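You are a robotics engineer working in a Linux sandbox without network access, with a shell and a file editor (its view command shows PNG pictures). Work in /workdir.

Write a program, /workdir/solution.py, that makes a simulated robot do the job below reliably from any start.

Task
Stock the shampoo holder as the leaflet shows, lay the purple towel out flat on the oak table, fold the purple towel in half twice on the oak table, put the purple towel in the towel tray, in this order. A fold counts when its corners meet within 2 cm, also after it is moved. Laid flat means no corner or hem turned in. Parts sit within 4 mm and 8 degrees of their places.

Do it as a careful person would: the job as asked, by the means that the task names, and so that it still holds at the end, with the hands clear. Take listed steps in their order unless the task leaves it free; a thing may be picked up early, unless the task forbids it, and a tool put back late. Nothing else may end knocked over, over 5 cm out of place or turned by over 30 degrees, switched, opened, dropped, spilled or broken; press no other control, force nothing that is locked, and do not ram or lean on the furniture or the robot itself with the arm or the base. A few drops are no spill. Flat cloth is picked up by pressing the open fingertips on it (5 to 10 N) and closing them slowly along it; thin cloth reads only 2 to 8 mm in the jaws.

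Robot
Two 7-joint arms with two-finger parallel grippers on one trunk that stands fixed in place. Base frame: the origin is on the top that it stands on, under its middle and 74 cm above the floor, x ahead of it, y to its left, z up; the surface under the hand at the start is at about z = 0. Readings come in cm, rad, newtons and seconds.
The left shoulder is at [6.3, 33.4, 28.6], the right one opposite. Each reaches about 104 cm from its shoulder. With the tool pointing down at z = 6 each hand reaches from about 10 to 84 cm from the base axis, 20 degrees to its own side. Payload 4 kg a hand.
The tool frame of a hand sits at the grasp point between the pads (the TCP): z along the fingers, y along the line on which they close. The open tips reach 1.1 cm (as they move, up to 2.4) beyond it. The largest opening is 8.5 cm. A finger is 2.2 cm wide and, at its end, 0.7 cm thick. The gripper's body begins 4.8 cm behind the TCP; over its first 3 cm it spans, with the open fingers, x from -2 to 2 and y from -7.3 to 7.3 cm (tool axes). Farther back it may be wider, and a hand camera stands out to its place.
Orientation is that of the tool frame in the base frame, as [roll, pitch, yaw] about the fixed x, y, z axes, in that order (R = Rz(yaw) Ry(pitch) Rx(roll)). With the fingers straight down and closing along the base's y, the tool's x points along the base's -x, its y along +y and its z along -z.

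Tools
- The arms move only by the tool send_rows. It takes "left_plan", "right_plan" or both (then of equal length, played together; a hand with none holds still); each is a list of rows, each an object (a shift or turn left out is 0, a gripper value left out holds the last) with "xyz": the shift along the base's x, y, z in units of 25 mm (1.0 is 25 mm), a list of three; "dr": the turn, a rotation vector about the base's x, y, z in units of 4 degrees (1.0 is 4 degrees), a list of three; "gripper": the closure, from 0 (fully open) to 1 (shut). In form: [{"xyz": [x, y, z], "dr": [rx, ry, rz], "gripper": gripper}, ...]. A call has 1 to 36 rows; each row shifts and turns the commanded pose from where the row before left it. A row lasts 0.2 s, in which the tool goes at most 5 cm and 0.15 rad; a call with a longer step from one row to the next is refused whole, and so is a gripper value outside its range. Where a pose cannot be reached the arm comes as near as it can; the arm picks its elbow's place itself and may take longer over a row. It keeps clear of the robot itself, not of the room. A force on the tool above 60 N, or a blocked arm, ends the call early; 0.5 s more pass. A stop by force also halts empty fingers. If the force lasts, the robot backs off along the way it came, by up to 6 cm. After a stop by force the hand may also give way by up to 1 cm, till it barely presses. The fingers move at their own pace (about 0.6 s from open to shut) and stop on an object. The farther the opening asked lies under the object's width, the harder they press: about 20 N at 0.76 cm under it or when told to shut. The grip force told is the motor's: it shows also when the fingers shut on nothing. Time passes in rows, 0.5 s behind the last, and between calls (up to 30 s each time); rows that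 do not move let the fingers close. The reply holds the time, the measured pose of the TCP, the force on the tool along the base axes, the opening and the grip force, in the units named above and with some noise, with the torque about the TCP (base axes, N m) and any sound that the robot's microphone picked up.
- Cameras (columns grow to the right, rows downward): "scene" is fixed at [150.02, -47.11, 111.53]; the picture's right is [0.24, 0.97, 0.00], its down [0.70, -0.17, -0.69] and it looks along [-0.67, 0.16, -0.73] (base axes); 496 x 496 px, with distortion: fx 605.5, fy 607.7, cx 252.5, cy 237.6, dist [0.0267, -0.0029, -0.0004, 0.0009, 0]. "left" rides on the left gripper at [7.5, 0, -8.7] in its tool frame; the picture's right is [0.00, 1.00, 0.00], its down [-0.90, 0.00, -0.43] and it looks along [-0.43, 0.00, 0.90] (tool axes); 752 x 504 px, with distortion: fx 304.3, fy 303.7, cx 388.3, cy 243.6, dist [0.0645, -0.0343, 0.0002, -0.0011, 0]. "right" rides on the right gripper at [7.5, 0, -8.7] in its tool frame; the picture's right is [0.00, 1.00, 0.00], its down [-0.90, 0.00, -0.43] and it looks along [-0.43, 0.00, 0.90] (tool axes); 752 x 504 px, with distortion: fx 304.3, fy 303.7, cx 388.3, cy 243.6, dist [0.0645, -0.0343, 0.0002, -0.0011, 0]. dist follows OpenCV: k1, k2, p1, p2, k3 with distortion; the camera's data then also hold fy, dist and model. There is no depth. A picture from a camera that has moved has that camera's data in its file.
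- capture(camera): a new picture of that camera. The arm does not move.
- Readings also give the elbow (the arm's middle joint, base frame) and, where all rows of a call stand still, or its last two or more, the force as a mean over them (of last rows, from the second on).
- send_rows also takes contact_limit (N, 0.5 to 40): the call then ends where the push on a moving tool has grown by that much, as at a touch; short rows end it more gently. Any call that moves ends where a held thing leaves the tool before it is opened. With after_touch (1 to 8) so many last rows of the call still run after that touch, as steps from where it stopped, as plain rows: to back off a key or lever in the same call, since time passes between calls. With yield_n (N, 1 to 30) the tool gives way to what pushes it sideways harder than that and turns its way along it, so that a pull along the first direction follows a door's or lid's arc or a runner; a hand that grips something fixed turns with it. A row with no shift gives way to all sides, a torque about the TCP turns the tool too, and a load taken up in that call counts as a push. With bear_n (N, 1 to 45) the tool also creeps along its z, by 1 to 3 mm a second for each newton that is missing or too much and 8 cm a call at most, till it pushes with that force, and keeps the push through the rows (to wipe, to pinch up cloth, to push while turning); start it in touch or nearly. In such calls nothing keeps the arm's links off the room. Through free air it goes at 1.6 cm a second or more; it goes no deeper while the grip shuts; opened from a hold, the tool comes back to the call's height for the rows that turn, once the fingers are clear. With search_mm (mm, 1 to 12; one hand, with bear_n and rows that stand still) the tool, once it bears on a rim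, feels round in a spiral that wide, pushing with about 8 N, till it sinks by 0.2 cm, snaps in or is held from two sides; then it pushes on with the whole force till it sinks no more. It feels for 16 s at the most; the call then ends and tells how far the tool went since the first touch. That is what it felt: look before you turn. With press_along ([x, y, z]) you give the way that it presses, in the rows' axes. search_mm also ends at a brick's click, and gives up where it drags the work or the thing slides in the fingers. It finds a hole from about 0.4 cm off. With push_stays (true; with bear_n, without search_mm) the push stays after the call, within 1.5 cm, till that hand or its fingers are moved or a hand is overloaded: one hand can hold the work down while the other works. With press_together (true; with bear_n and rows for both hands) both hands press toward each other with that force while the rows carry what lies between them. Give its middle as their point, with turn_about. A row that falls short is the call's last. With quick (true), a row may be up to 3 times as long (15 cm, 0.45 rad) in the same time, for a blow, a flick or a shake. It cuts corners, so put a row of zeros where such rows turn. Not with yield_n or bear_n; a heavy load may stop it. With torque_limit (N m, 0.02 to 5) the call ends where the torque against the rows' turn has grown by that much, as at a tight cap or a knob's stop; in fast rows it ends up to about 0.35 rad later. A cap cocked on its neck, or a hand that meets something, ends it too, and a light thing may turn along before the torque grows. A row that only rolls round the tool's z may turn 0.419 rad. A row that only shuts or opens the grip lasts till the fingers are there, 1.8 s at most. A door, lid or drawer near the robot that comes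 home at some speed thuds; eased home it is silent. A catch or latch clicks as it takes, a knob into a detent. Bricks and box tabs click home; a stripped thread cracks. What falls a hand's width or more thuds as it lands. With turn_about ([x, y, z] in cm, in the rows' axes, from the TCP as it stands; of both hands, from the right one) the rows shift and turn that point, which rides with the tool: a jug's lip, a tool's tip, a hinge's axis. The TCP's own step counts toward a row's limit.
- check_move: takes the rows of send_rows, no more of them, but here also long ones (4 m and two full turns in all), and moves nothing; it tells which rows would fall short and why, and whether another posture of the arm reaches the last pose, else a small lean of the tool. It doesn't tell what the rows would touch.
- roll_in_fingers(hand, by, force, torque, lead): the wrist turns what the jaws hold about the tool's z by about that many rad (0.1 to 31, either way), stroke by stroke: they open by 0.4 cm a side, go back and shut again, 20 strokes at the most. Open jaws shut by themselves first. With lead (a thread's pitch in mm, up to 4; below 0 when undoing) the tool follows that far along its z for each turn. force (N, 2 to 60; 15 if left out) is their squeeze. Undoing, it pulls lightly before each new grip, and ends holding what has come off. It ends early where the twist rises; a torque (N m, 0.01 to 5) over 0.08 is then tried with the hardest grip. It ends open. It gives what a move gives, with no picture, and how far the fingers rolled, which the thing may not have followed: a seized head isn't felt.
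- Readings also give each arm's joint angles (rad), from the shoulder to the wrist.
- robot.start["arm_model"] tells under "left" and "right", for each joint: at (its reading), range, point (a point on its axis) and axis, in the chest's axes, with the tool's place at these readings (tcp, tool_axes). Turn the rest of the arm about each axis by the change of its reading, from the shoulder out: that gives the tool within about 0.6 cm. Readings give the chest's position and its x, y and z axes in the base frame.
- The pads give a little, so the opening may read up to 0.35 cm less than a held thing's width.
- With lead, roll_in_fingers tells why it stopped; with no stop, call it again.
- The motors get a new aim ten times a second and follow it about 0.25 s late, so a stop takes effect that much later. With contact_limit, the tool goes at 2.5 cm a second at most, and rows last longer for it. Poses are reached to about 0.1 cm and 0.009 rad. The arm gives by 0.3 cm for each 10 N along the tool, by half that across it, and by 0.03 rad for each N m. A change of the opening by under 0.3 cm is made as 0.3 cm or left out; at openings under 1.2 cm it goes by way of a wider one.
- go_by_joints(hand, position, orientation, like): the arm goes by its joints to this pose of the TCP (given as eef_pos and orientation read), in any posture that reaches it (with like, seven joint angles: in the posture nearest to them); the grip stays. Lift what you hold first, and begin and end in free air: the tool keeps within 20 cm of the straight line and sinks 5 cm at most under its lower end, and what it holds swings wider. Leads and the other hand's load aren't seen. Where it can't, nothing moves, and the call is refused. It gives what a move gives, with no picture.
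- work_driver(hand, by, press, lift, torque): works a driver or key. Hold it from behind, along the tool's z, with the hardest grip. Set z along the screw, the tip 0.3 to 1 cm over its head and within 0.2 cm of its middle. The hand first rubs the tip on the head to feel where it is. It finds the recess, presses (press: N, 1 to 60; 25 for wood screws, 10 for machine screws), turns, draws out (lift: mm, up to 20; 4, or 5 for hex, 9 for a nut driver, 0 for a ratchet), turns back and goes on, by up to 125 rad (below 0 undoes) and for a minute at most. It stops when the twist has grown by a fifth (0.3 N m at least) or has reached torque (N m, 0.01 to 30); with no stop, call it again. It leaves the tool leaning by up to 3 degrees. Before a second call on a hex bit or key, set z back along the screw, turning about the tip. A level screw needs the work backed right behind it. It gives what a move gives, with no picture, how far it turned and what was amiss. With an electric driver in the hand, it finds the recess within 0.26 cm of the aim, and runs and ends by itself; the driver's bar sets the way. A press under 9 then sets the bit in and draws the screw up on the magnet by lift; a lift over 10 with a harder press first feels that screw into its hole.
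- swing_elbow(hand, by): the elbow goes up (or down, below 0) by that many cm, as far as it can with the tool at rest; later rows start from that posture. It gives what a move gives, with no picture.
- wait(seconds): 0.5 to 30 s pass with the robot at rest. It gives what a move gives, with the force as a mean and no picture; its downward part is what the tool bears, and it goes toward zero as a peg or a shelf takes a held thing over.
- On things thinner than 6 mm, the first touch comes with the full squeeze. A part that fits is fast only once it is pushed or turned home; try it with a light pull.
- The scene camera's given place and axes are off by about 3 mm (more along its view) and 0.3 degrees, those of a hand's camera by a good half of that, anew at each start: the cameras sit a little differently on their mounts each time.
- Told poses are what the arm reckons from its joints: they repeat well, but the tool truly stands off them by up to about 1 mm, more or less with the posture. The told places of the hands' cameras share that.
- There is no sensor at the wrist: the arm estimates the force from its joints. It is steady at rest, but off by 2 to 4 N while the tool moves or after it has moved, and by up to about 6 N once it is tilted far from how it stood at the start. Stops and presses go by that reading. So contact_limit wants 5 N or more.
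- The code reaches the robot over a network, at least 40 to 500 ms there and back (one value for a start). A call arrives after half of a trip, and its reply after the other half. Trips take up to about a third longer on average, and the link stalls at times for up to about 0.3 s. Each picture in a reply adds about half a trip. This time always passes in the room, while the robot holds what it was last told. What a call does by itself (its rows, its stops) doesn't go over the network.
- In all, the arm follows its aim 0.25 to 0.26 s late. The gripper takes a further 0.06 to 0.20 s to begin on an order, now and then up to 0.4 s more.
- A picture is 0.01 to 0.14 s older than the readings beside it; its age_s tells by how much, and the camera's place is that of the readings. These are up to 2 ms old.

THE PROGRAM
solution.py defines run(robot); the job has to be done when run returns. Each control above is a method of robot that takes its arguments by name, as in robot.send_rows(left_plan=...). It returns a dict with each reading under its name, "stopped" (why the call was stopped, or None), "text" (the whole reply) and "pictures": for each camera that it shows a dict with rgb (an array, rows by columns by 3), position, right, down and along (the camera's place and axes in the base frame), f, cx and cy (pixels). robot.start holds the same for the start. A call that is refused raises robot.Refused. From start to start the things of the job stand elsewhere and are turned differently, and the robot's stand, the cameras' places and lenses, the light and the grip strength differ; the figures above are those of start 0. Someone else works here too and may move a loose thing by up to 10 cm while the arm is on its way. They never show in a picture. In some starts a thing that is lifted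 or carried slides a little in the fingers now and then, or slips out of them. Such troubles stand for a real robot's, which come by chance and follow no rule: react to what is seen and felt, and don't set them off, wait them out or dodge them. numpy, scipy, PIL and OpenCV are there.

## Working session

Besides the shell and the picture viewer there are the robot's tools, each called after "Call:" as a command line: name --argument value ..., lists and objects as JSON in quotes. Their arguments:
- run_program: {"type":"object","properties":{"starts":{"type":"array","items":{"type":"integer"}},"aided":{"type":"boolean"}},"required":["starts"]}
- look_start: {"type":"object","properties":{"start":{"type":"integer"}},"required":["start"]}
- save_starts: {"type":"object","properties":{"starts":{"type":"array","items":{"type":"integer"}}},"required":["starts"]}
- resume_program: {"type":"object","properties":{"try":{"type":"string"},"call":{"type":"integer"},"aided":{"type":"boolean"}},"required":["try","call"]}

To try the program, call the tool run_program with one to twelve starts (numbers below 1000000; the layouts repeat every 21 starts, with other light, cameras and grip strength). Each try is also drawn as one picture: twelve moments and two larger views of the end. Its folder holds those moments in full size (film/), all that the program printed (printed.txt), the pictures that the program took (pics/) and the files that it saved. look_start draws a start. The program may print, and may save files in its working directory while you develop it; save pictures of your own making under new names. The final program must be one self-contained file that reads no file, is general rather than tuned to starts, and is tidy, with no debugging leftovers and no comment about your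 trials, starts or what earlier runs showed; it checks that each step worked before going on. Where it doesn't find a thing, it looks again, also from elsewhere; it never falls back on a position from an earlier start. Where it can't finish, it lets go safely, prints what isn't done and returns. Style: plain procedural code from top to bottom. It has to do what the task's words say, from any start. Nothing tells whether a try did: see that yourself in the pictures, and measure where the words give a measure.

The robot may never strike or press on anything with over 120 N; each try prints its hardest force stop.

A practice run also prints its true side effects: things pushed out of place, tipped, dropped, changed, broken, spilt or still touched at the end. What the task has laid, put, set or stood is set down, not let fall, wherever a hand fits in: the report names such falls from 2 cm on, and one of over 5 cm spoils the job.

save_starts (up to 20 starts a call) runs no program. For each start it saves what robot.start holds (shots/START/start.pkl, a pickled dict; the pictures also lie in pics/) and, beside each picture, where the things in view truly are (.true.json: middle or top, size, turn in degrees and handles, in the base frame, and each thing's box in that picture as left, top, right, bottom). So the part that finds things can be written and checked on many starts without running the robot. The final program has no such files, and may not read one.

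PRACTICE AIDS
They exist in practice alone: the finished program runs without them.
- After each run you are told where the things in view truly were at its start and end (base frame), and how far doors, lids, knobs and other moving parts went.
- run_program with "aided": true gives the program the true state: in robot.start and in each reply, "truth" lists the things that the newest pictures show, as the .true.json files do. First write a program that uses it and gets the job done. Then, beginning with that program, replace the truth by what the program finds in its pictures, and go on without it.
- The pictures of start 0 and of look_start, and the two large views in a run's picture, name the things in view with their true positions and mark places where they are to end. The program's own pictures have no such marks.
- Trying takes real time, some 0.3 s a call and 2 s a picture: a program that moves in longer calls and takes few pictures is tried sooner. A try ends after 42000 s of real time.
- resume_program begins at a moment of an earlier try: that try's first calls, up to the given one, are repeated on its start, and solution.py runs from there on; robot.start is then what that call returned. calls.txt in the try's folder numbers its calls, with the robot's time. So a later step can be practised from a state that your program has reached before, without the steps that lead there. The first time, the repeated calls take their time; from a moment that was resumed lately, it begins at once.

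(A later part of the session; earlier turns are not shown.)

View /workdir/v/m.png

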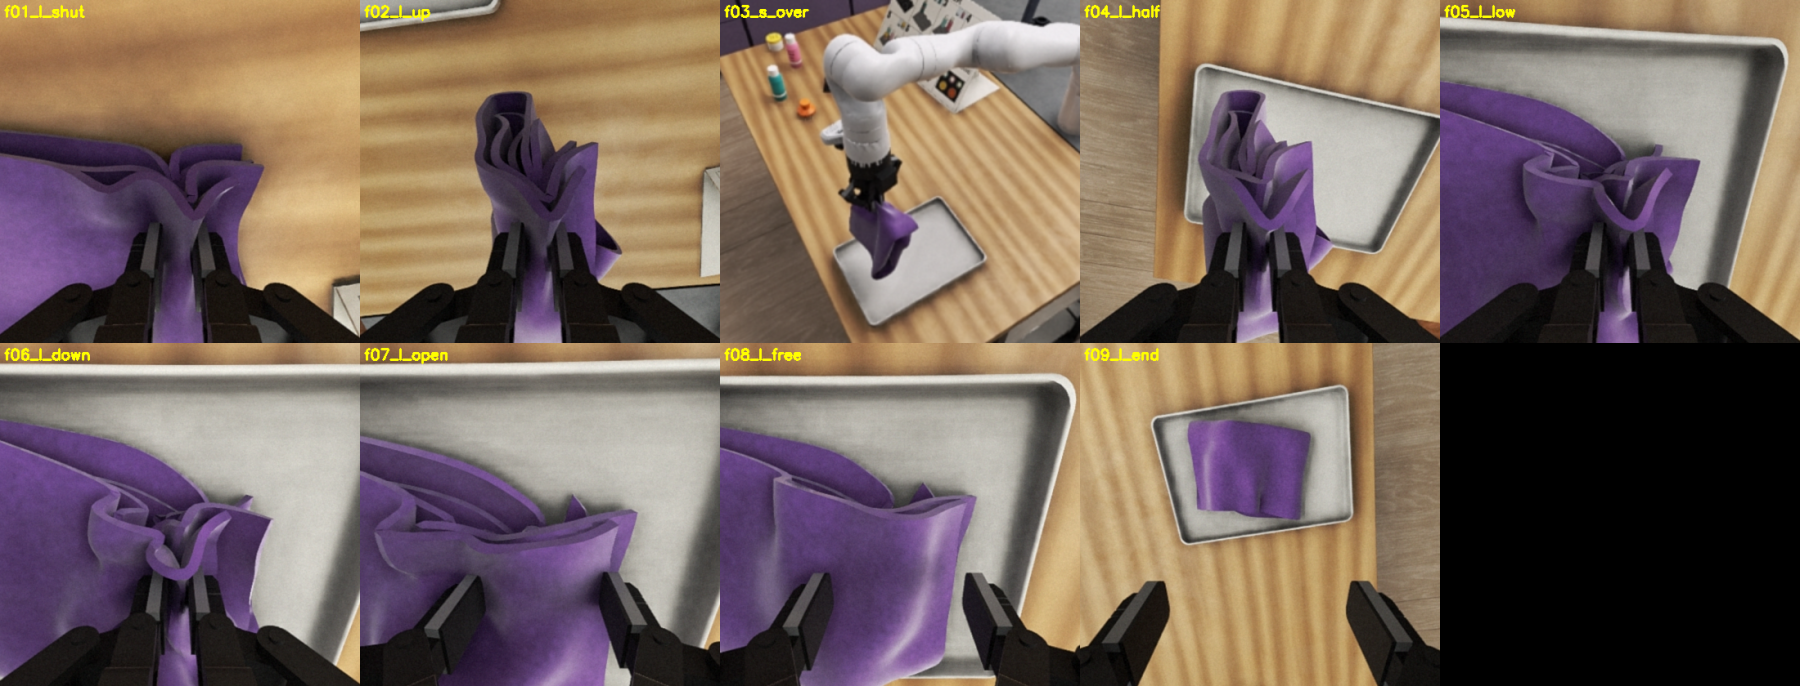

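```bash
cd /workdir && cat src/a_core.py
```

```text
"""Stock the shampoo holder, then flatten, fold and put away the purple towel.

Lengths are in cm, angles in rad. A pose is (position, rotation matrix) of a hand's TCP;
a path is the same pair with one more leading axis.
"""
import itertools

import cv2
import numpy as np
from scipy import ndimage, optimize
from scipy.spatial.transform import Rotation

HANDS = ('left', 'right')
SIDE = {'left': 1, 'right': -1}
SHOULDER = {'left': np.array([6.0, 33.0, 28.6]), 'right': np.array([6.0, -33.0, 28.6])}
UPPER_ARM, FOREARM, HAND_LENGTH = 42.08, 31.43, 30.95
CAMERA = np.array([7.5, 0.0, -8.7])
OPEN = 8.5
HEADINGS = np.radians(np.arange(0, 360, 15))
UP = np.array([0.0, 0.0, 1.0])

state = {}       # the robot and its latest readings
world = {}       # name -> (x, y, yaw) of each thing as last seen
frames = {}      # name -> (foot, rotation) of each part for the holder, with z along its axis
blocks = {}      # name -> rounded boxes (x, y, yaw, half length, half width, radius, top) to keep clear of
stocked = set()  # the parts that sit in the holder
random = np.random.default_rng(0)


class Trouble(Exception):
    """A step did not go as planned."""


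# ---------------------------------------------------------------- geometry

def wrap(angle):
    return (angle + np.pi) % (2 * np.pi) - np.pi


def length(v):
    return np.linalg.norm(v, axis=-1)


def unit(v):
    return v / np.maximum(length(v), 1e-9)[..., None]


def direction(angle):
    return np.stack([np.cos(angle), np.sin(angle)], -1)


def bearing(v):
    return np.arctan2(v[..., 1], v[..., 0])


def normal(v):
    return np.stack([-v[..., 1], v[..., 0]], -1)


def at_height(xy, z):
    xy = np.asarray(xy, float)[..., :2]
    return np.concatenate([xy, np.broadcast_to(z, xy.shape[:-1])[..., None]], -1)


def placed(place, points):
    """Points given in a thing's own frame, in the base frame."""
    points = np.array(points, float)
    axis = direction(place[2])
    points[..., :2] = place[:2] + points[..., :1] * axis + points[..., 1:2] * normal(axis)
    return points


def rectangle(size):
    return np.array([[1, 1], [-1, 1], [-1, -1], [1, -1]]) * np.array(size) / 2


def turned(vector):
    return Rotation.from_rotvec(vector).as_matrix()


def tool(heading, tilt=0.0, roll=0.0):
    """Fingers down, camera facing along heading; tilt swings the fingers forward, roll to the left."""
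    return Rotation.from_euler('ZXY', [heading, roll, np.pi - tilt]).as_matrix()


def heading_of(rotation):
    return bearing(rotation[..., :2, 1]) - np.pi / 2


def fingertip(opening):
    """How far the tips reach beyond the TCP at this opening."""
    return 5.7 * np.sqrt(1 - ((opening / 2 - 0.6) / 5.7) ** 2) - 3.3


# ---------------------------------------------------------------- reach and clearance

def pose(hand):
    reading = state['reading']
    rotation = Rotation.from_euler('xyz', reading[hand + '_orientation']).as_matrix()
    return np.array(reading[hand + '_eef_pos'], float), rotation


def opening(hand):
    return state['reading'][hand + '_width']


def force(hand):
    return np.array(state['reading'][hand + '_force'], float)


def posture(hand, position, rotation):
    """Elbow, wrist, shoulder-to-wrist span, wrist bend and wrist twist with the elbow up."""
    axis = rotation[..., 2]
    wrist = position - HAND_LENGTH * axis
    span = length(wrist - SHOULDER[hand])
    along = unit(wrist - SHOULDER[hand])
    ahead = np.clip((UPPER_ARM ** 2 - FOREARM ** 2 + span ** 2) / (2 * span), 0, UPPER_ARM)[..., None]
    elbow = SHOULDER[hand] + ahead * along + np.sqrt(UPPER_ARM ** 2 - ahead ** 2) * unit(UP - along[..., 2:] * along)
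    forearm = unit(wrist - elbow)
    bend = np.arccos(np.clip((forearm * axis).sum(-1), -1, 1))
    hinge = np.cross(forearm, axis)
    twist = np.arctan2((hinge * rotation[..., 0]).sum(-1), (hinge * rotation[..., 1]).sum(-1))
    return elbow, wrist, span, bend, -twist % (2 * np.pi)


def slack(hand, position, rotation):
    """How far inside the arm's limits each pose lies, roughly in cm; below 0 it is out of reach."""
    _, wrist, span, bend, twist = posture(hand, position, rotation)
    offset = wrist - SHOULDER[hand]
    return np.minimum.reduce([71.5 - span, span - 26.0, 30 * (1.97 - bend), 30 * (bend - 0.3),
                              20 * (np.pi - 0.3 - abs(twist - np.pi)),
                              length(offset[..., :2]) - 14.0, 20 * (2.4 - abs(bearing(offset)))])


def hand_spheres(width):
    """Spheres (x, y, z, radius) in the tool frame that cover fingers, body, camera and wrist."""
    tip = fingertip(width)
    half = [(0.55, width / 2 + 0.35, tip - 0.6, 0.6), (-0.55, width / 2 + 0.35, tip - 0.6, 0.6),
            (0, width / 2 + 0.4, tip - 2.2, 1.15), (0, width / 2 + 0.9, tip - 4.2, 1.6),
            (0, 0.25 * width + 3.2, -4.6, 1.7), (0, 0.12 * width + 4.3, -6.8, 2.1), (0, 1.6, -6.8, 2.1),
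            (7.8, 3.0, -10.2, 2.3)]
    middle = [(7.8, 0, -10.2, 2.3), (5.0, 0, -12.5, 2.5), (0, 0, -11.0, 4.2)]
    middle += [(0, 0, -z, 4.7) for z in (15, 19, 23, 27, 31)]
    return np.array(half + [(x, -y, z, r) for x, y, z, r in half] + middle)


def spheres(hand, position, rotation, width, load=None):
    """Centres and radii for hand, load and arm at each pose, and how many of them are not on the arm.

    A load is rows of (x, y, z in the tool frame, drop straight down from there, radius)."""
    own = np.insert(hand_spheres(width), 3, 0.0, axis=1)
    own = own if load is None else np.vstack([own, load])
    centres = position[..., None, :] + own[:, :3] @ np.swapaxes(rotation, -1, -2) - own[:, 3:4] * UP
    elbow, wrist = (joint[..., None, :] for joint in posture(hand, position, rotation)[:2])
    forearm = wrist + (elbow - wrist) * np.linspace(0.2, 1, 5)[:, None]
    upper_arm = elbow + (SHOULDER[hand] - elbow) * np.linspace(0.12, 0.84, 7)[:, None]
    return np.concatenate([centres, forearm, upper_arm], -2), np.r_[own[:, 4], [4.8] * 5, [5.0] * 7], len(own)


def box_distance(points, boxes):
    """Distance of each point from the nearest of the rounded boxes."""
    x, y, yaw, half_x, half_y, radius, top = np.array(boxes, float).T
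    dx, dy = points[..., :1] - x, points[..., 1:2] - y
    a = abs(dx * np.cos(yaw) + dy * np.sin(yaw)) - half_x
    b = abs(dy * np.cos(yaw) - dx * np.sin(yaw)) - half_y
    side = np.hypot(np.maximum(a, 0), np.maximum(b, 0)) + np.minimum(np.maximum(a, b), 0) - radius
    above = points[..., 2:] - top
    return (np.hypot(np.maximum(side, 0), np.maximum(above, 0)) + np.minimum(np.maximum(side, above), 0)).min(-1)


def stand_boxes(hands=HANDS):
    """The robot's camera post and the feet of the given arms."""
    feet = [(*SHOULDER[hand][:2], 0, 0, 0, 5.5, 35) for hand in hands]
    return [(0, 0, 0, 0, 0, 6.0, 16), (0, 0, 0, 0, 0, 3.5, 150)] + feet


def other(hand):
    return HANDS[1 - HANDS.index(hand)]


def arms_apart(first, second):
    gaps = length(first[0][..., :, None, :] - second[0][..., None, :, :]) - first[1][:, None] - second[1]
    return gaps.min((-1, -2))


def clearance(hand, path, width, load=None, ignore=(), alone=False):
    """The least gap to things, the stand and (unless alone) the other arm at each pose."""
    centres, radii, count = spheres(hand, *path, width, load)
    boxes = stand_boxes([other(hand)]) + [box for name in blocks if name not in ignore for box in blocks[name]]
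    gap = (box_distance(centres, boxes) - radii).min(-1)
    gap = np.minimum(gap, (box_distance(centres, stand_boxes([hand])[-1:]) - radii)[..., :count].min(-1))
    gap = np.minimum(gap, (centres[..., 2] - radii)[..., radii > 2].min(-1))
    if not alone:
        resting = spheres(other(hand), *pose(other(hand)), opening(other(hand)))
        gap = np.minimum(gap, arms_apart((centres, radii), resting) - 3.0)
    return gap


def leaned(hand, position, rotation, wanted=1.0):
    """The pose leaned outward or inward just enough to be within reach."""
    angles = np.array(sorted(np.arange(-0.6, 1.25, 0.05), key=abs))
    axis = at_height(-normal(unit((position - SHOULDER[hand])[:2])), 0.0)
    options = turned(angles[:, None] * axis) @ rotation
    room = slack(hand, position[None], options)
    return position, options[np.argmax(np.minimum(room, wanted))]


# ---------------------------------------------------------------- motion

def through(routes, step=4.0):
    """Paths of equal length through the way poses of each hand, none turning past the wrist's stop."""
    paths = {hand: ([], []) for hand in routes}
    for leg in range(len(next(iter(routes.values()))) - 1):
        moves, count = {}, 1
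        for hand, poses in routes.items():
            ends = poses[leg:leg + 2]
            joints = [posture(hand, *end) for end in ends]
            start, goal = (bearing(wrist - SHOULDER[hand]) + twist for _, wrist, _, _, twist in joints)
            spin = goal - start + wrap(heading_of(ends[1][1]) - heading_of(ends[0][1]) - goal + start)
            rest = Rotation.from_matrix(turned(-spin * UP) @ ends[1][1] @ ends[0][1].T).as_rotvec()
            moves[hand] = spin, rest
            count = max(count, length(ends[1][0] - ends[0][0]) / step, np.hypot(spin, length(rest)) / 0.135)
        share = np.linspace(0, 1, int(np.ceil(count)) + 1)[1:, None]
        for hand, (spin, rest) in moves.items():
            (start, rotation), (goal, _) = routes[hand][leg:leg + 2]
            paths[hand][0].append(start + share * (goal - start))
            paths[hand][1].append(turned(share * spin * UP) @ turned(share * rest) @ rotation)
    return {hand: (np.concatenate(path[0]), np.concatenate(path[1])) for hand, path in paths.items()}


def path_through(hand, poses, step=4.0):
    return through({hand: poses}, step)[hand]


def call(control, **arguments):
    try:
        reply = getattr(state['robot'], control)(**arguments)
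    except state['robot'].Refused as refusal:
        raise Trouble(f'{control} was refused: {refusal}')
    if 'left_eef_pos' in reply:
        state['reading'] = reply
    return reply


def play(paths, widths=None, **options):
    """Sends the paths, with an opening for each row if given; tells whether they ran to their end."""
    plans = {}
    for hand, (positions, rotations) in paths.items():
        here, facing = pose(hand)
        shifts = np.diff(np.vstack([here, positions]), axis=0) / 2.5
        before = np.concatenate([facing[None], rotations[:-1]])
        turns = Rotation.from_matrix(rotations @ np.swapaxes(before, 1, 2)).as_rotvec(degrees=True) / 4
        plans[hand] = [{'xyz': shift.tolist(), 'dr': turn.tolist()} for shift, turn in zip(shifts, turns)]
        if widths is not None:
            for row, width in zip(plans[hand], np.broadcast_to(widths, len(shifts))):
                row['gripper'] = float(np.clip(1 - width / OPEN, 0, 1))
    for first in range(0, len(next(iter(plans.values()))), 36):
        reply = call('send_rows', **{hand + '_plan': rows[first:first + 36] for hand, rows in plans.items()}, **options)
        for hand, (positions, rotations) in paths.items():
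            here, facing = pose(hand)
            last = min(first + 36, len(positions)) - 1
            astray = Rotation.from_matrix(facing @ rotations[last].T).magnitude()
            if reply['stopped'] or length(here - positions[last]) > 1.5 or astray > 0.12:
                return False
    return True


def move(routes, step=3.0, width=None, **options):
    """Moves each hand straight from where it is through its way poses."""
    return play(through({hand: [pose(hand)] + poses for hand, poses in routes.items()}, step), width, **options)


def set_opening(hands, width):
    row = {'gripper': float(np.clip(1 - width / OPEN, 0, 1))}
    call('send_rows', **{hand + '_plan': [row] for hand in hands})


def detours(hand, start, goal):
    """Ever more roundabout lists of way poses between two poses."""
    def lifted(end, height, shift=(0.0, 0.0)):
        return leaned(hand, at_height(end[0][:2] + shift, max(height, end[0][2])), end[1])

    yield []
    for height in (10, 16, 22, 28, 34, 40, 46):
        yield [lifted(start, height), lifted(goal, height)]
    for _ in range(250):
        height = random.uniform(12, 48)
        positions, rotations = path_through(hand, [start, goal])
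        middle = (start[0] + goal[0]) / 2, rotations[len(rotations) // 2]
        yield [lifted(start, random.uniform(0, height), random.normal(0, 3, 2)),
               lifted(middle, height, random.normal(0, 14, 2)),
               lifted(goal, random.uniform(0, height), random.normal(0, 3, 2))]


def route(hand, start, goal, width, load=None, ignore=(), step=4.0):
    """A path that is within reach and clear of everything, or None."""
    ends = np.array([start[0], goal[0]]), np.array([start[1], goal[1]])
    end_gaps, end_slack = clearance(hand, ends, width, load, ignore), slack(hand, *ends)
    if arms_apart(spheres(hand, *goal, width), spheres(other(hand), *pose(other(hand)), opening(other(hand)))) < 1.5:
        return None
    for ways in detours(hand, start, goal):
        positions, rotations = path = path_through(hand, [start] + ways + [goal], min(step, 2.5))
        if slack(hand, *path).min() < min(0, end_slack.min() - 0.3):
            continue
        from_ends = length(positions[:, None] - ends[0])
        needed = np.minimum(2.5, (end_gaps - 0.3 + 0.2 * from_ends).min(1))
        if (clearance(hand, path, width, load, ignore) >= needed).all():
            return path_through(hand, [start] + ways + [goal], step)
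    return None


def raise_elbow(hand):
    """The elbow drifts sideways as the wrist turns; this brings it back to the top, where all plans assume it."""
    off = posture(hand, *pose(hand))[0] - state['reading'][hand + '_elbow']
    if length(off) > 9:
        t = state['reading']['clock']
        call('swing_elbow', hand=hand, by=float(off[2] + 1))
        log('   elbow', r1(off), r1(posture(hand, *pose(hand))[0] - state['reading'][hand + '_elbow']), r1(state['reading']['clock'] - t))


def travel(hand, goal, width=None, load=None, ignore=(), step=4.0):
    """Takes a hand round all obstacles to a pose, setting its opening on the way if one is given."""
    path = route(hand, pose(hand), goal, max(opening(hand), width or 0), load, ignore, step)
    if path is None:
        raise Trouble(f'the {hand} hand has no free way')
    for first in range(0, len(path[0]), 14):
        raise_elbow(hand)
        if not play({hand: [part[first:first + 14] for part in path]}, width):
            raise Trouble(f'the {hand} hand did not arrive')
    raise_elbow(hand)


def overhead(hand, azimuth, radius=42.0, height=42.0, tilt=-0.45):
    """A high pose, its azimuth counted toward the arm's own side."""
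    azimuth *= SIDE[hand]
    return at_height(SHOULDER[hand][:2] + radius * direction(azimuth), height), tool(azimuth + np.pi, tilt)


def contorted(hand):
    """Whether the shoulder has swung through to its other posture, which lies close to the joints' stops."""
    return abs(state['reading'][hand + '_joint angles'][2]) > 1.6


def park(hand):
    goal = overhead(hand, 0.7, radius=38.0, height=38.0, tilt=-0.2)
    if length(pose(hand)[0] - goal[0]) > 1:
        travel(hand, goal)
    if contorted(hand):
        log('   contorted', hand)
        straighten(hand, goal)


def straighten(hand, goal):
    """Lifts a hand clear, then goes to a high pose in the elbow-up posture that all plans assume."""
    position, rotation = pose(hand)
    if position[2] < 36:
        inward = unit(position - SHOULDER[hand])[:2] * np.clip(length((position - SHOULDER[hand])[:2]) - 55, 0, 6)
        move({hand: [(at_height(position[:2] - inward, 37.0), rotation)]})
    elbow, wrist, span, bend, twist = posture(hand, *goal)
    flex = np.arccos((span ** 2 - UPPER_ARM ** 2 - FOREARM ** 2) / (2 * UPPER_ARM * FOREARM))
    joints = [-SIDE[hand] * bearing(wrist - SHOULDER[hand]), np.arccos(unit(elbow - SHOULDER[hand])[2]),
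              0, flex, 0, bend, SIDE[hand] * (np.pi - twist)]
    call('go_by_joints', hand=hand, position=goal[0].tolist(), like=[float(angle) for angle in joints],
         orientation=Rotation.from_matrix(goal[1]).as_euler('xyz').tolist())
```

```bash
cd /workdir && cat src/d_towel.py
```

```text
# ---------------------------------------------------------------- seeing the towel

TOWEL = np.array([43.5, 26.0])
STEP = 0.2


def footprint(views, around, height):
    """The outline of the largest purple patch, anticlockwise in even steps, and its points at which no view sees on."""
    fine = 0.15
    cells = around[:2] + np.stack(np.meshgrid(*[np.arange(-48, 48, fine)] * 2), -1)
    purple, known = np.zeros((2, *cells.shape[:2]))
    for view in views[::-1]:
        values, seen = sample(view, 'purple', at_height(cells, height))
        purple, known = np.where(seen > 0, values, purple), np.maximum(known, seen)
    mask = cv2.morphologyEx((purple > 0.5).astype(np.uint8), cv2.MORPH_OPEN, np.ones((3, 3)))
    mask = cv2.morphologyEx(mask, cv2.MORPH_CLOSE, cv2.getStructuringElement(cv2.MORPH_ELLIPSE, (9, 9)))
    contours = cv2.findContours(mask, cv2.RETR_EXTERNAL, cv2.CHAIN_APPROX_NONE)[0]
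    if max(map(cv2.contourArea, contours), default=0) * fine ** 2 < 15:
        return None, None
    columns, rows = max(contours, key=cv2.contourArea)[::-1, 0].T
    hidden = ndimage.minimum_filter(known, 7, mode='constant')[rows, columns] == 0
    points = ndimage.gaussian_filter1d(cells[rows, columns], 1.5, axis=0, mode='wrap')
    points = np.vstack([points, points[:1]])
    run = np.r_[0, np.cumsum(length(np.diff(points, axis=0)))]
    outline = np.stack([np.interp(np.arange(0, run[-1], STEP), run, axis) for axis in points.T], -1)
    return outline, cells[rows, columns][hidden]


def box_of(outline):
    """The place, with x along the long side, and the size of the smallest rectangle round an outline."""
    centre, size, angle = cv2.minAreaRect(outline.astype(np.float32))
    return np.r_[centre, np.radians(angle) + (size[0] < size[1]) * np.pi / 2], np.sort(size)[::-1]


def area(outline):
    return cv2.contourArea(outline.astype(np.float32))


def note_towel(place, size):
    world['towel'] = np.array(place, float)
    blocks['towel'] = [(*place, *np.maximum(size / 2 - 2, 0), 2.0, 3.0)]


def spot_towel(views):
    """Notes roughly where the towel lies, from views of the whole table."""
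    patches, count = ndimage.label((from_above(views, 'purple', 1.5)[0] > 0.7) & (within(world['table'], TABLE) > 0))
    if count == 0:
        raise Trouble('the towel was not found')
    note_towel(*box_of(GRID[patches == 1 + np.argmax(np.bincount(patches.ravel())[1:])]))


def observe_towel(height=0.4):
    """Looks at the towel from above till its whole outline is seen, and returns that."""
    views, target, spread = [], world['towel'], np.array([-0.15, 0, 0.15])
    hand = min(HANDS, key=lambda hand: length(target[:2] - SHOULDER[hand][:2]) - 8 * (('mount', hand) in state))
    park(other(hand))
    for _ in range(7):
        headings = (world['towel'][2] + np.array([[1], [-1]]) * np.pi / 2 + spread).ravel()
        view = look_down(hand, target, 43, headings=headings, tilts=(-0.17, -0.3, 0.0))
        views.append(without(view, ['leaflet'] + list(PARTS)))
        outline, hidden = footprint(views, world['towel'], height)
        if outline is None:
            spot_towel(tour())
            views, target = [], world['towel']
            hand = min(HANDS, key=lambda hand: length(target[:2] - SHOULDER[hand][:2]))
        elif len(hidden) > 3 and len(views) < 4:
            target, spread = hidden[random.integers(len(hidden))], np.arange(-1.2, 1.3, 0.4)
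        else:
            note_towel(*box_of(outline))
            log('towel', r1(world['towel'], 2), r1(box_of(outline)[1], 2), 'area', r1(area(outline) / TOWEL.prod(), 3), len(views), tt())
            return outline
    raise Trouble('the towel was not found')


def find_tips(outline):
    """The outline's convex tips, each as (likeness to a true corner, index, point, directions of its two edges)."""
    index, legs = np.arange(len(outline)), []
    for steps in (np.arange(3, 21), -np.arange(3, 21)):
        points = outline[(index[:, None] + steps) % len(outline)]
        middle = points.mean(1)
        along = unit(points[:, 9:].mean(1) - points[:, :9].mean(1))
        legs.append((middle, along, ((points - middle[:, None]) * normal(along)[:, None]).sum(-1).std(1)))
    (first, ahead, rough), (second, behind, uneven) = legs
    angles = bearing(behind) - bearing(ahead)
    angles %= 2 * np.pi
    crossing = first + ahead * (((second - first) * normal(behind)).sum(-1) / np.minimum(-np.sin(angles), -0.2))[:, None]
    blunt = length(crossing - outline)
    flaws = ((angles - np.pi / 2) / 0.35) ** 2 + (rough ** 2 + uneven ** 2) / 0.15 ** 2 + (blunt / 0.7) ** 2
    flaws[angles > 2.6] = np.inf
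    best = index[(flaws == ndimage.minimum_filter1d(flaws, 31, mode='wrap')) & np.isfinite(flaws)]
    return [(1 / (1 + flaws[i] / 2), i, crossing[i] if blunt[i] < 0.8 else outline[i], (ahead[i], behind[i])) for i in best]


def flat_corners(outline):
    """The four corners, anticlockwise and beginning with a long edge, if the towel lies flat; else None."""
    tips = sorted(find_tips(outline), key=lambda tip: -tip[0])[:4]
    if len(tips) < 4 or tips[-1][0] < 0.5 or area(outline) < 0.96 * TOWEL.prod():
        return None
    corners = np.array([tip[2] for tip in sorted(tips, key=lambda tip: tip[1])])
    corners = np.roll(corners, int(length(corners[1] - corners[0]) < length(corners[2] - corners[1])), 0)
    sides = length(np.roll(corners, -1, 0) - corners).reshape(2, 2)
    skew = length(corners[2] - corners[0]) - length(corners[3] - corners[1])
    log('flat?', r1(sides, 2), r1(skew, 2), r1([tip[0] for tip in tips], 2))
    return corners if (abs(sides - TOWEL) < (1.5, 1.0)).all() and abs(skew) < 2.0 else None


def rim_point(outline, origin, way):
    """Where a line from inside leaves the outline."""
    offsets = outline - origin
    near = (abs(offsets @ normal(way)) < 1.0) & (offsets @ way > 0)
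    return origin + way * (np.median(offsets[near] @ way) if near.any() else 0.0)


# ---------------------------------------------------------------- handling cloth

# Ways to take an edge: the opening, how far outside the edge the outer finger comes down, the height that it
# aims for, how much higher the inner finger stands, the most roll spent on that, the closing per row, the least
# reading of a good grip, and the roll at letting go, which makes the pinched hem fall forward.
NIP = dict(width=4.0, outside=0.5, depth=-0.1, step=0.19, roll=0.08, pace=1.0, least=0.1, ending=0.0)
WIDE_NIP = dict(width=6.0, outside=0.8, depth=-0.2, step=0.7, roll=0.3, pace=0.6, least=0.6, ending=-0.6)
CLAMP = dict(width=7.5, outside=1.0, depth=-0.25, step=1.2, roll=0.3, pace=0.6, least=0.7, ending=-0.6)
INSET = 1.8
LEANS = np.array([(tilt, roll) for tilt in np.arange(-5, 6) * 0.2 for roll in np.arange(-4, 5) * 0.2])
LEANED = np.array([tool(0.0, *lean) for lean in LEANS])


def at_tip(tips, rotations, width=0.8):
    """Where the TCP is when the lowest part of the fingertips is at these points."""
    across = rotations[..., 0]
    rise = at_height(across * np.clip(across[..., 2:] / 0.4, -1, 1), abs(across[..., 2]))
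    return tips + 1.1 * rise + (width / 2 + 0.7) * abs(rotations[..., 2:, 1]) * UP - fingertip(width) * rotations[..., 2]


def room(hand, path, width):
    return np.minimum(slack(hand, *path), clearance(hand, path, width, ignore=['towel'], alone=True))


def tightness(gap):
    """What it costs to have little room; it rises steeply where there is none."""
    return 0.5 * np.maximum(3 - gap, 0) + 10 * np.maximum(0.5 - gap, 0)


def held_point(edge, inward, style):
    """Where the shut fingertips are after taking an edge."""
    in_tray = within(world['tray'], TRAY, edge) > 0
    return at_height(edge + (style['width'] - style['outside'] - 0.3) * inward, 0.4 + 0.5 * in_tray)


def lean_along(hand, grip, tips, headings):
    """Poses that take the fingertips from a grip through points, leaning as little as reach and room allow; their cost."""
    edge, inward, heading, style = grip
    rotations = turned(np.r_[heading, headings][:, None] * UP)[:, None] @ LEANED
    tips = np.vstack([held_point(edge, inward, style), tips])
    positions = at_tip(tips[:, None], rotations)
    costs = tightness(room(hand, (positions, rotations), 4.0)) + length(LEANS)
    opened = at_tip(tips[0] - at_height(inward, 0.0) * (style['width'] / 2 - 0.3), rotations[0], style['width'])
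    side = np.sign(inward @ normal(direction(heading)))
    costs[0] += tightness(room(hand, (opened, rotations[0]), style['width'])) + 8 * LEANS[:, 0] ** 2
    costs[0] += 1000 * (abs(LEANS[:, 1] - side * style['roll']) > 0.11)
    costs[-1] += 4 * LEANS[:, 0] ** 2 + 30 * (LEANS[:, 1] - side * style['ending']) ** 2
    changes = length(LEANS[:, None] - LEANS)
    total, origins = costs[0], []
    for cost, distance in zip(costs[1:], length(np.diff(tips, axis=0))):
        options = total[:, None] + 30 * changes ** 2 / (distance + 1)
        origins.append(options.argmin(0))
        total = options.min(0) + cost
    chosen = [total.argmin()]
    for origin in origins[::-1]:
        chosen.insert(0, origin[chosen[0]])
    return [(positions[k, s], rotations[k, s]) for k, s in enumerate(chosen)], total.min()


def plan_hands(options):
    """The cheapest of the options for each hand, as (cost, grips, routes); the cost is infinite if it does not work.

    An option is (grip, fingertip points, headings, own cost), and a grip is (edge point, inward way, heading, style)."""
    choices = [[(hand, grip, *lean_along(hand, grip, tips, headings), extra) for grip, tips, headings, extra in own]
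               for hand, own in options.items()]
    combinations = sorted(itertools.product(*choices), key=lambda picks: sum(pick[3] + pick[4] for pick in picks))
    for picks in combinations[:4]:
        routes = {hand: poses for hand, _, poses, _, _ in picks}
        paths = through(routes, 2.5)
        gaps = [room(hand, paths[hand], 1.0).min() for hand in paths]
        gaps += [room(hand, routes[hand][0], grip[3]['width']) for hand, grip, *_ in picks]
        if len(paths) == 2:
            gaps.append(arms_apart(*[spheres(hand, *paths[hand], 3.0) for hand in paths]).min() - 3)
        if min(gaps) > -0.3:
            return sum(pick[3] + pick[4] for pick in picks), {pick[0]: pick[1] for pick in picks}, routes
    return np.inf, None, None


def cheapest(plans):
    return min(plans, key=lambda plan: plan[0], default=(np.inf, None, None))


def pinch(hand, grip, rotation):
    """Takes an edge: one fingertip presses on the cloth and stays, the other slides in along the table."""
    edge, inward, heading, style = grip
    width = style['width']
    floor = held_point(edge, inward, style)[2] - 0.4
    upright_jaws = tool(heading, np.arctan2(-rotation[2, 0], -rotation[2, 2]))

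    def fingers(gap, height):
        roll, gap = min(style['step'] / (gap + 0.7), style['roll']), max(gap, 0.6)
        rotation = turned(-roll * at_height(normal(inward), 0.0)) @ upright_jaws
        middle = edge + inward * (width - style['outside'] - gap / 2 * np.cos(roll))
        return at_tip(at_height(middle, floor + height), rotation, gap), rotation

    travel(hand, fingers(width, 7.0), width)
    steps = np.arange(-2.0, 2.0, 0.05)
    purple, seen = sample(look(hand), 'purple', at_height(edge + steps[:, None] * inward, floor + 0.4))
    shift = steps[np.argmax(np.cumsum((0.5 - purple) * seen))]
    log('pinch', hand, r1(edge), r1(inward, 2), 'tilt', r1(np.arcsin(rotation[2, 0]), 2), 'shift', r1(shift, 2), r1(seen.mean(), 2))
    if seen.all():
        if abs(shift) > 1.8:
            raise Trouble('the towel is not where it was')
        edge = edge + shift * inward
    depth = style['depth']
    move({hand: [fingers(width, 5.0)]})
    if not move({hand: [fingers(width, depth + 1.4)]}, 0.5, contact_limit=12):
        depth += max(pose(hand)[0][2] - fingers(width, depth)[0][2] - 0.3, 0)
    if V.get('probe'):
        f0 = force(hand)
        play({hand: [np.array(part) for part in zip(*map(fingers, [width] * 4, depth + np.r_[0.7, 0.3, 0, 0]))]})
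        log('   press', r1(pose(hand)[0][2] - fingers(width, depth)[0][2], 2), r1(force(hand) - f0))
    gaps = np.r_[[width] * 4, np.linspace(width, 0, int(width / style['pace']) + 2)[1:], 0, 0, 0]
    heights = depth + np.r_[0.7 * (not V.get('probe')), 0.3 * (not V.get('probe')), np.zeros(len(gaps) - 3), 0.8]
    done = play({hand: [np.array(part) for part in zip(*map(fingers, gaps, heights))]}, gaps)
    log('   shut', done, r1(depth, 2), opening(hand), r1(force(hand)))
    if not done or opening(hand) < style['least']:
        raise Trouble('the towel is not in the fingers')


def take_towel(grips, routes):
    for hand in HANDS:
        if hand not in grips or contorted(hand):
            park(hand)
    for hand in sorted(grips, key=lambda hand: length(pose(hand)[0][:2] - world['towel'][:2])):
        pinch(hand, grips[hand], routes[hand][0][1])


def carry_towel(routes, step=2.0):
    if not move(routes, step) or min(opening(hand) for hand in routes) < 0.1:
        raise Trouble('the towel slipped')


def release_towel(hands, width):
    log('   laid', state.update(laid=[opening(hand) for hand in hands]) or state['laid'], tt())
    paths = {}
    for hand in hands:
        position, rotation = pose(hand)
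        rise = (width - 1) / 2 * abs(rotation[2, 1]) * UP
        away = unit(UP - rotation[:, 2])
        steps = np.array([0.4 * rise, 0.8 * rise, rise, rise] + [rise + gone * away for gone in (1.5, 4, 7, 10)])
        paths[hand] = position + steps, np.repeat(rotation[None], len(steps), 0)
    play(paths, np.r_[0.4 * width, 0.7 * width, [width] * 6])


def set_towel_down():
    """After a mishap: lowers whatever the hands may still hold till it touches, and lets go."""
    hands = [hand for hand in HANDS if opening(hand) < 2.2]
    holding = [hand for hand in hands if opening(hand) > 0.1]
    for hand in hands:
        if hand not in holding:
            set_opening([hand], 3.0)
    for hand in holding:
        position, rotation = pose(hand)
        spots = position[:2] + np.linspace(0, 1, 6)[:, None] * (world['spread'][:2] - position[:2])
        lows = [leaned(hand, at_height(spot, 7.0), tool(heading_of(rotation))) for spot in spots]
        low = max(lows, key=lambda low: min(room(hand, low, 5.0), clearance(hand, low, 5.0, ignore=['towel']), 3.0))
        if position[2] > 8:
            travel(hand, low, ignore=['towel'], step=2.0)
        world['towel'][:2] = pose(hand)[0][:2]
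        release_towel([hand], 5.0)


# ---------------------------------------------------------------- laying the towel out

def hands_for(first, second):
    """Which hand takes which of two points, so that the arms do not cross."""
    middle = (first + second) / 2
    return HANDS if (first - second) @ normal(unit(middle)) > 0 else HANDS[::-1]


def choose_spread():
    """A place for the flat towel that is clear of everything, with both long edges within reach of both hands."""
    rim = polygon_outline(at_height(rectangle(TOWEL), 0.0), 3.0)(None)[0]
< truncated lines 290-304 >
...    total, arms = 0.0, []
            for hand, end in zip(hands_for(*ends), ends):
                positions = at_tip(at_height(end, 0.4), rotations)
                costs = tightness(room(hand, (positions, rotations), 5.0) - 1) + 8 * np.tile(tilts, 2) ** 2
                total += costs.min()
                arms.append(spheres(hand, positions[costs.argmin()], rotations[costs.argmin()], 5.0))
            edges.append(total + tightness(arms_apart(*arms) - 6))
        return 2 * tightness(margin - 1.5) + min(edges) + 0.5 * max(edges)

    table = world['table']
    places = [np.r_[placed(table, random.uniform(-0.5, 0.5, 2) * (np.array(TABLE) - TOWEL[1])), random.uniform(0, np.pi)]
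              for _ in range(1500)]
    ranked = sorted((cost(place), *place) for place in places)
    for scatter in (4.0, 2.5, 1.5, 1.0):
        places = np.repeat(np.array(ranked[:12])[:, 1:], 10, 0) + random.normal(0, scatter, (120, 3)) * (1, 1, 0.04)
        ranked = sorted(ranked[:12] + [(cost(place), *place) for place in places])
    log('spread', r1(ranked[0], 2))
    world['spread'] = np.array(ranked[0][1:])


def corner_grips(tip, toward, style):
    """The two ways round in which a hand can take a corner by the edge that runs most nearly toward a point."""
    _, _, point, legs = tip
    along, beside = sorted(legs, key=lambda leg: -leg @ (toward - point))
    inward = normal(along) * np.sign(normal(along) @ beside)
    sharp = max(along @ beside, 0) / max(inward @ beside, 0.5)
    edge = point + along * (INSET + sharp * (style['width'] - style['outside']) / 2)
    return [(edge, inward, bearing(along) + flip, style) for flip in (0, np.pi)]


def plan_lay(first, second, way):
    """Takes two corners and lays the towel down on its place, moving one way across it."""
    centre, pair = world['spread'][:2], np.array([first[2], second[2]])
    across = way * normal(direction(world['spread'][2]))
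    ends = placed(world['spread'], [(TOWEL[0] / 2 - INSET, 0), (INSET - TOWEL[0] / 2, 0)])
    hands = hands_for(*pair)
    ends = ends if hands_for(*ends) == hands else ends[::-1]
    span = min(length(pair[0] - pair[1]) - 2 * INSET, TOWEL[0] - 2 * INSET - 3)
    swing = wrap(bearing(ends[0] - ends[1]) - bearing(pair[0] - pair[1]))
    options = {}
    for hand, tip, partner, end, side in zip(hands, (first, second), pair[::-1], ends, (1, -1)):
        options[hand] = []
        for grip in corner_grips(tip, partner, NIP):
            heading = grip[2] + swing
            heading += wrap(2 * (world['spread'][2] - heading)) / 2
            start, line = centre - 15.5 * across, bearing(pair[0] - pair[1])
            tips = [at_height(held_point(*grip[:2], NIP), 8.0)]
            tips += [at_height(pair.mean(0) + share * (start - pair.mean(0)) + side * span / 2 * direction(line + share * swing), z)
                     for share, z in ((0.15, 24), (0.6, 29), (1.0, 29))]
            tips += [at_height(end + shift * across, z) for shift, z in ((-15.5, 29), (-12.3, 22.3), (-2.3, 12.6), (7.2, 3.6), (10.4, 0.9))]
            headings = grip[2] + (heading - grip[2]) * np.r_[0, 0.15, 0.6, np.ones(6)]
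            options[hand].append((grip, tips, headings, 0.0))
    return plan_hands(options)


def lay_by_two(grips, routes):
    """Hangs the towel by two corners, pulls the edge between them taut and lays it down."""
    take_towel(grips, routes)
    carry_towel({hand: poses[1:5] for hand, poses in routes.items()}, 2.5)
    outward = {hand: unit(at_height(routes[hand][5][0] - routes[other(hand)][5][0], 0.0)) for hand in HANDS}
    log('   hang', [r1(force(hand)) for hand in HANDS], tt())
    free = move({hand: [(routes[hand][5][0] + 0.8 * outward[hand], routes[hand][5][1])] for hand in HANDS}, 0.3, contact_limit=6)
    log('   taut', free, r1(length(pose('left')[0] - pose('right')[0])), [r1(force(hand)) for hand in HANDS], tt())
    lack = {hand: ((routes[hand][5][0] - pose(hand)[0]) @ outward[hand] + 0.4) * outward[hand] for hand in HANDS}
    carry_towel({hand: [(position - lack[hand], rotation) for position, rotation in routes[hand][5:]] for hand in HANDS})
    state['lays'].append(np.array([pose(hand)[0][:2] for hand in HANDS]))
    release_towel(HANDS, 5.5)
    note_towel(world['spread'], TOWEL)


def plan_drag(tip, outline, hand, way):
    """Lifts the towel by one tip till it hangs free, and trails it out along its place."""
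    along, middle = way * direction(world['spread'][2]), outline.mean(0)
    tips = [at_height(tip[2], 9.0), at_height((tip[2] + middle) / 2, 28.0), at_height(middle, 49.0)]
    tips += [at_height(world['spread'][:2] + shift * along, z) for shift, z in ((-21, 49), (-14, 37), (11, 10), (22, 1.1))]
    options = []
    for grip in [grip for leg in tip[3] for grip in corner_grips(tip, tip[2] + leg, NIP)]:
        heading = grip[2] + bearing(along) - bearing(-tip[3][0] - tip[3][1])
        options.append((grip, tips, [grip[2]] * 3 + [heading] * 4, 0.0))
    return plan_hands({hand: options})


def lay_by_one(grips, routes):
    take_towel(grips, routes)
    carry_towel({hand: poses[1:] for hand, poses in routes.items()}, 2.5)
    release_towel(list(grips), 5.5)
    note_towel(world['spread'], TOWEL)
    state['lays'] = []


def pair_worth(first, second, outline):
    """How much it promises to hang the towel by two tips: most for the ends of a long edge, then for any far apart."""
    gap, steps = length(first[2] - second[2]), abs(first[1] - second[1])
    straight = min(steps, len(outline) - steps) * STEP < 1.08 * gap
    if gap < TOWEL[1] + 4:
        return 0.0
    corners = first[0] * second[0] * (0.3 if gap > TOWEL[0] + 1.5 else 1.3 if straight and gap > TOWEL[0] - 8 else 1.0)
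    return corners + 0.15 * gap / TOWEL[0]


def open_further(outline, doubt):
    """One step toward a flat towel: by a long edge if one shows, else by the best tip. Doubt adds chance."""
    tips = find_tips(outline)
    log('tips', [(r1(tip[0], 2), r1(tip[2])) for tip in tips])
    share = area(outline) / TOWEL.prod()
    pairs = []
    for pair in itertools.combinations(tips, 2) if share > (0.4 if len(state['lays']) < 3 else 0.8) else ():
        again = share < 0.8 and any(all(length(held - tip[2]).min() < 7 for tip in pair) for held in state['lays'])
        pairs.append((pair_worth(*pair, outline) * random.lognormal(0, doubt) * (0.4 if again else 1.0), pair))
    pairs = sorted((pair for pair in pairs if pair[0] > 0.1), key=lambda pair: -pair[0])[:4]
    plan = cheapest((cost - 25 * worth, grips, routes) for worth, pair in pairs
                    for cost, grips, routes in (plan_lay(*pair, way) for way in (1, -1)))
    log('pairs', [(r1(worth, 2), r1(pair[0][2]), r1(pair[1][2])) for worth, pair in pairs], r1(plan[0]))
    if plan[1] and random.random() > doubt / 2:
        return lay_by_two(*plan[1:])
    tips = sorted(((tip[0] * random.lognormal(0, doubt), tip) for tip in tips), key=lambda tip: -tip[0])
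    for some in (tips[:2], tips[2:]):
        plan = cheapest((cost - 40 * worth, grips, routes) for worth, tip in some for hand in HANDS
                        for cost, grips, routes in (plan_drag(tip, outline, hand, way) for way in (1, -1)))
        log('drag', r1(plan[0]))
        if plan[1]:
            return lay_by_one(*plan[1:])
    raise Trouble('no part of the towel is within reach')


# ---------------------------------------------------------------- folding it and putting it away

def fold_options(edge, inward, goal, style, apex, rise):
    """The two ways round in which a hand can take an edge and bring it over to a point in an arc."""
    start, angles = held_point(edge, inward, style), np.linspace(0, np.pi, 9)[1:]
    shares = (1 - np.cos(angles)) / 4 + angles / (2 * np.pi)
    tips = start + shares[:, None] * (at_height(goal, rise) - start) + apex * np.sin(angles)[:, None] * UP
    return [((edge, inward, heading, style), tips, [heading] * len(tips), 0.0)
            for heading in bearing(inward) + np.array([1, -1]) * np.pi / 2]


def plan_first_fold(corners):
    """Brings one long edge over onto the other, with a hand at each end."""
    plans = []
    for first, second, third, fourth in (corners, np.roll(corners, 2, 0)):
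        along, onto = unit(second - first), unit(third - fourth)
        ends = ((first + INSET * along, fourth + INSET * onto), (second - INSET * along, third - INSET * onto))
        near, far = 0.25 * first + 0.75 * fourth, 0.25 * second + 0.75 * third
        after, way = min((min(plan_second_fold(*middles)[0], 100), way) for middles, way in (((near, far), 1), ((far, near), -1)))
        offset = V['shear'] * way * onto - V['short1'] * normal(onto)
        cost, grips, routes = plan_hands({hand: fold_options(edge, normal(along), goal + offset, NIP, 9.0, 1.15)
                                          for hand, (edge, goal) in zip(hands_for(first, second), ends)})
        plans.append((cost + 0.5 * after, grips, routes, way * onto))
    return cheapest(plans)


def plan_second_fold(edge, goal):
    """Brings the middle of one end over onto that of the other, such that the result can be carried to the tray."""
    inward = unit(goal - edge)
    cost, grips, routes = cheapest(plan_hands({hand: fold_options(edge, inward, goal - V['short2'] * inward, WIDE_NIP, 15.0, 2.1)})
                                   for hand in HANDS)
    return cost + min(plan_carry(goal, -inward)[0], 200), grips, routes


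def plan_carry(edge, inward):
    """Takes the folded towel by its open end, and lays it along the tray."""
    start, plans, tray = held_point(edge, inward, CLAMP), [], V.get('goal', world['tray'])
    for hand in HANDS:
        options = []
        for along in (direction(tray[2] + np.pi / 2), direction(tray[2] - np.pi / 2)):
            tips = [at_height(start[:2] + shift * inward, z) for shift, z in ((2, 5.5), (9, 16.5), (14, 22.5))]
            tips += [at_height(tray[:2] + (shift + 7.5 - CLAMP['width']) * along, z - V.get('lower', 0)) for shift, z in V['lay']]
            for flip in (np.pi / 2, -np.pi / 2):
                heading = bearing(inward) + flip
                options.append(((edge, inward, heading, CLAMP), tips, [heading] * 3 + [bearing(-along) + flip] * 4, 0.0))
        plans.append(plan_hands({hand: options}))
    return cheapest(plans)


def perform(plan, width):
    grips, routes = plan[1:3]
    log('plan', r1(plan[0]), [(h, r1(np.arcsin(r[-1][1][2, :2]), 2)) for h, r in (routes or {}).items()])
    if grips is None:
        raise Trouble('the towel cannot be reached where it lies')
    take_towel(grips, routes)
    carry_towel({hand: poses[1:3] for hand, poses in routes.items()})
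    for hand, (edge, inward, _, _) in grips.items():
        strip = edge + np.array([(across * inward + along * normal(inward)) for across in (0.7, 1.2, 1.7) for along in (-1, 0, 1)])
        purple, seen = sample(look(hand), 'purple', at_height(strip, 0.4))
        log('   left behind', r1((purple * seen).mean(), 2), r1(seen.mean(), 2), opening(hand), tt())
        if (purple * seen).mean() > 0.5:
            carry_towel({hand: [poses[1], (poses[0][0] + 0.8 * UP, poses[0][1])] for hand, poses in routes.items()})
            release_towel(list(grips), width)
            raise Trouble('a layer was left behind')
    carry_towel({hand: poses[3:] for hand, poses in routes.items()})
    release_towel(list(grips), width)


def folded_size(outline):
    """The length along two lines near the sides, and the width along two lines near the ends."""
    place, size = box_of(outline)
    sizes = []
    for way, offset in ((direction(place[2]), size[1] / 2 - 2.5), (normal(direction(place[2])), size[0] / 2 - 2.5)):
        origins = [place[:2] + side * offset * normal(way) for side in (1, -1)]
        sizes.append([length(rim_point(outline, origin, way) - rim_point(outline, origin, -way)) for origin in origins])
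    return np.array(sizes)


def stage_of(outline, before):
    """-1 for a rumpled towel, 0 for a flat one, then the number of its folds, and 3 once it is in the tray."""
    sizes = folded_size(outline)
    log('sizes', r1(sizes, 2), r1(area(outline) / box_of(outline)[1].prod(), 3), 'tray', r1(within(world['tray'], TRAY, outline).min(), 2))
    if before >= 1 and (abs(sizes - ((21.75,), (13.0,))) < 2.5).all():
        return 3 if before >= 2 and within(world['tray'], TRAY, outline).min() > 0 else 2
    if before >= 0 and (abs(sizes - ((43.5,), (13.0,))) < 2.5).all():
        return 1
    return -1 if flat_corners(outline) is None else 0


def locate_tray():
    hand = min(HANDS, key=lambda hand: abs(length(world['tray'][:2] - SHOULDER[hand][:2]) - 45))
    park(other(hand))
    view = look_down(hand, world['tray'], 43, headings=world['tray'][2] + np.array([0, 0.2, -0.2, 3.14, 3.34, 2.94]), tilts=(-0.17, -0.3, 0.0))
    place, quality = fit_place([view], 'thing', world['tray'], at_height(rectangle(TRAY), 2.2), 3.0, 0.6)
    log('tray', r1(world['tray'], 2), r1(place, 2), r1(quality, 2), tr('towel tray'))
    if quality > 0.5:
        note('tray', place)


def put_towel_away():
    """Lays the towel flat, folds it twice and puts it in the tray, going by what each look shows."""
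    choose_spread()
    stage, rounds, state['lays'] = -1, 0, []
    for _ in range(V["rounds"]):
        try:
            outline = observe_towel(0.4 + 0.5 * min(max(stage + 1, 0), 2) + 0.5 * (stage > 1))
            stage = stage_of(outline, stage)
            log('STAGE', stage)
            if stage == 3:
                return
            if stage >= 0:
                state['lays'] = [world['towel'][None, :2]] * 3
            if stage == 2:
                locate_tray()
                way = direction(world['towel'][2]) * np.sign(direction(world['towel'][2]) @ state['fold way'])
                perform(plan_carry(rim_point(outline, world['towel'][:2], way), -way), 6.5)
                note_towel(world['tray'] + (0, 0, np.pi / 2), TOWEL / 2)
            elif stage == 1:
                plans = []
                for way in (direction(world['towel'][2]), -direction(world['towel'][2])):
                    cost, grips, routes = plan_second_fold(*[rim_point(outline, world['towel'][:2], end) for end in (-way, way)])
                    plans.append((cost - 15 * way @ state['fold way'], grips, routes, way))
                plan = cheapest(plans)
                log('way', r1(plan[3], 2), r1(plan[3] @ state['fold way']))
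                perform(plan, 6.5)
                state['fold way'] = plan[3]
                note_towel(world['towel'] + np.r_[TOWEL[0] / 4 * plan[3], 0], TOWEL / 2)
            elif stage == 0:
                plan = plan_first_fold(flat_corners(outline))
                perform(plan, 5.5)
                state['fold way'] = plan[3]
            else:
                open_further(outline, min(0.12 * max(rounds - 2, 0), 0.7))
                rounds += 1
        except Trouble as trouble:
            log('TROUBLE', trouble)
            set_towel_down()
    raise Trouble('the towel would not go as planned')
```

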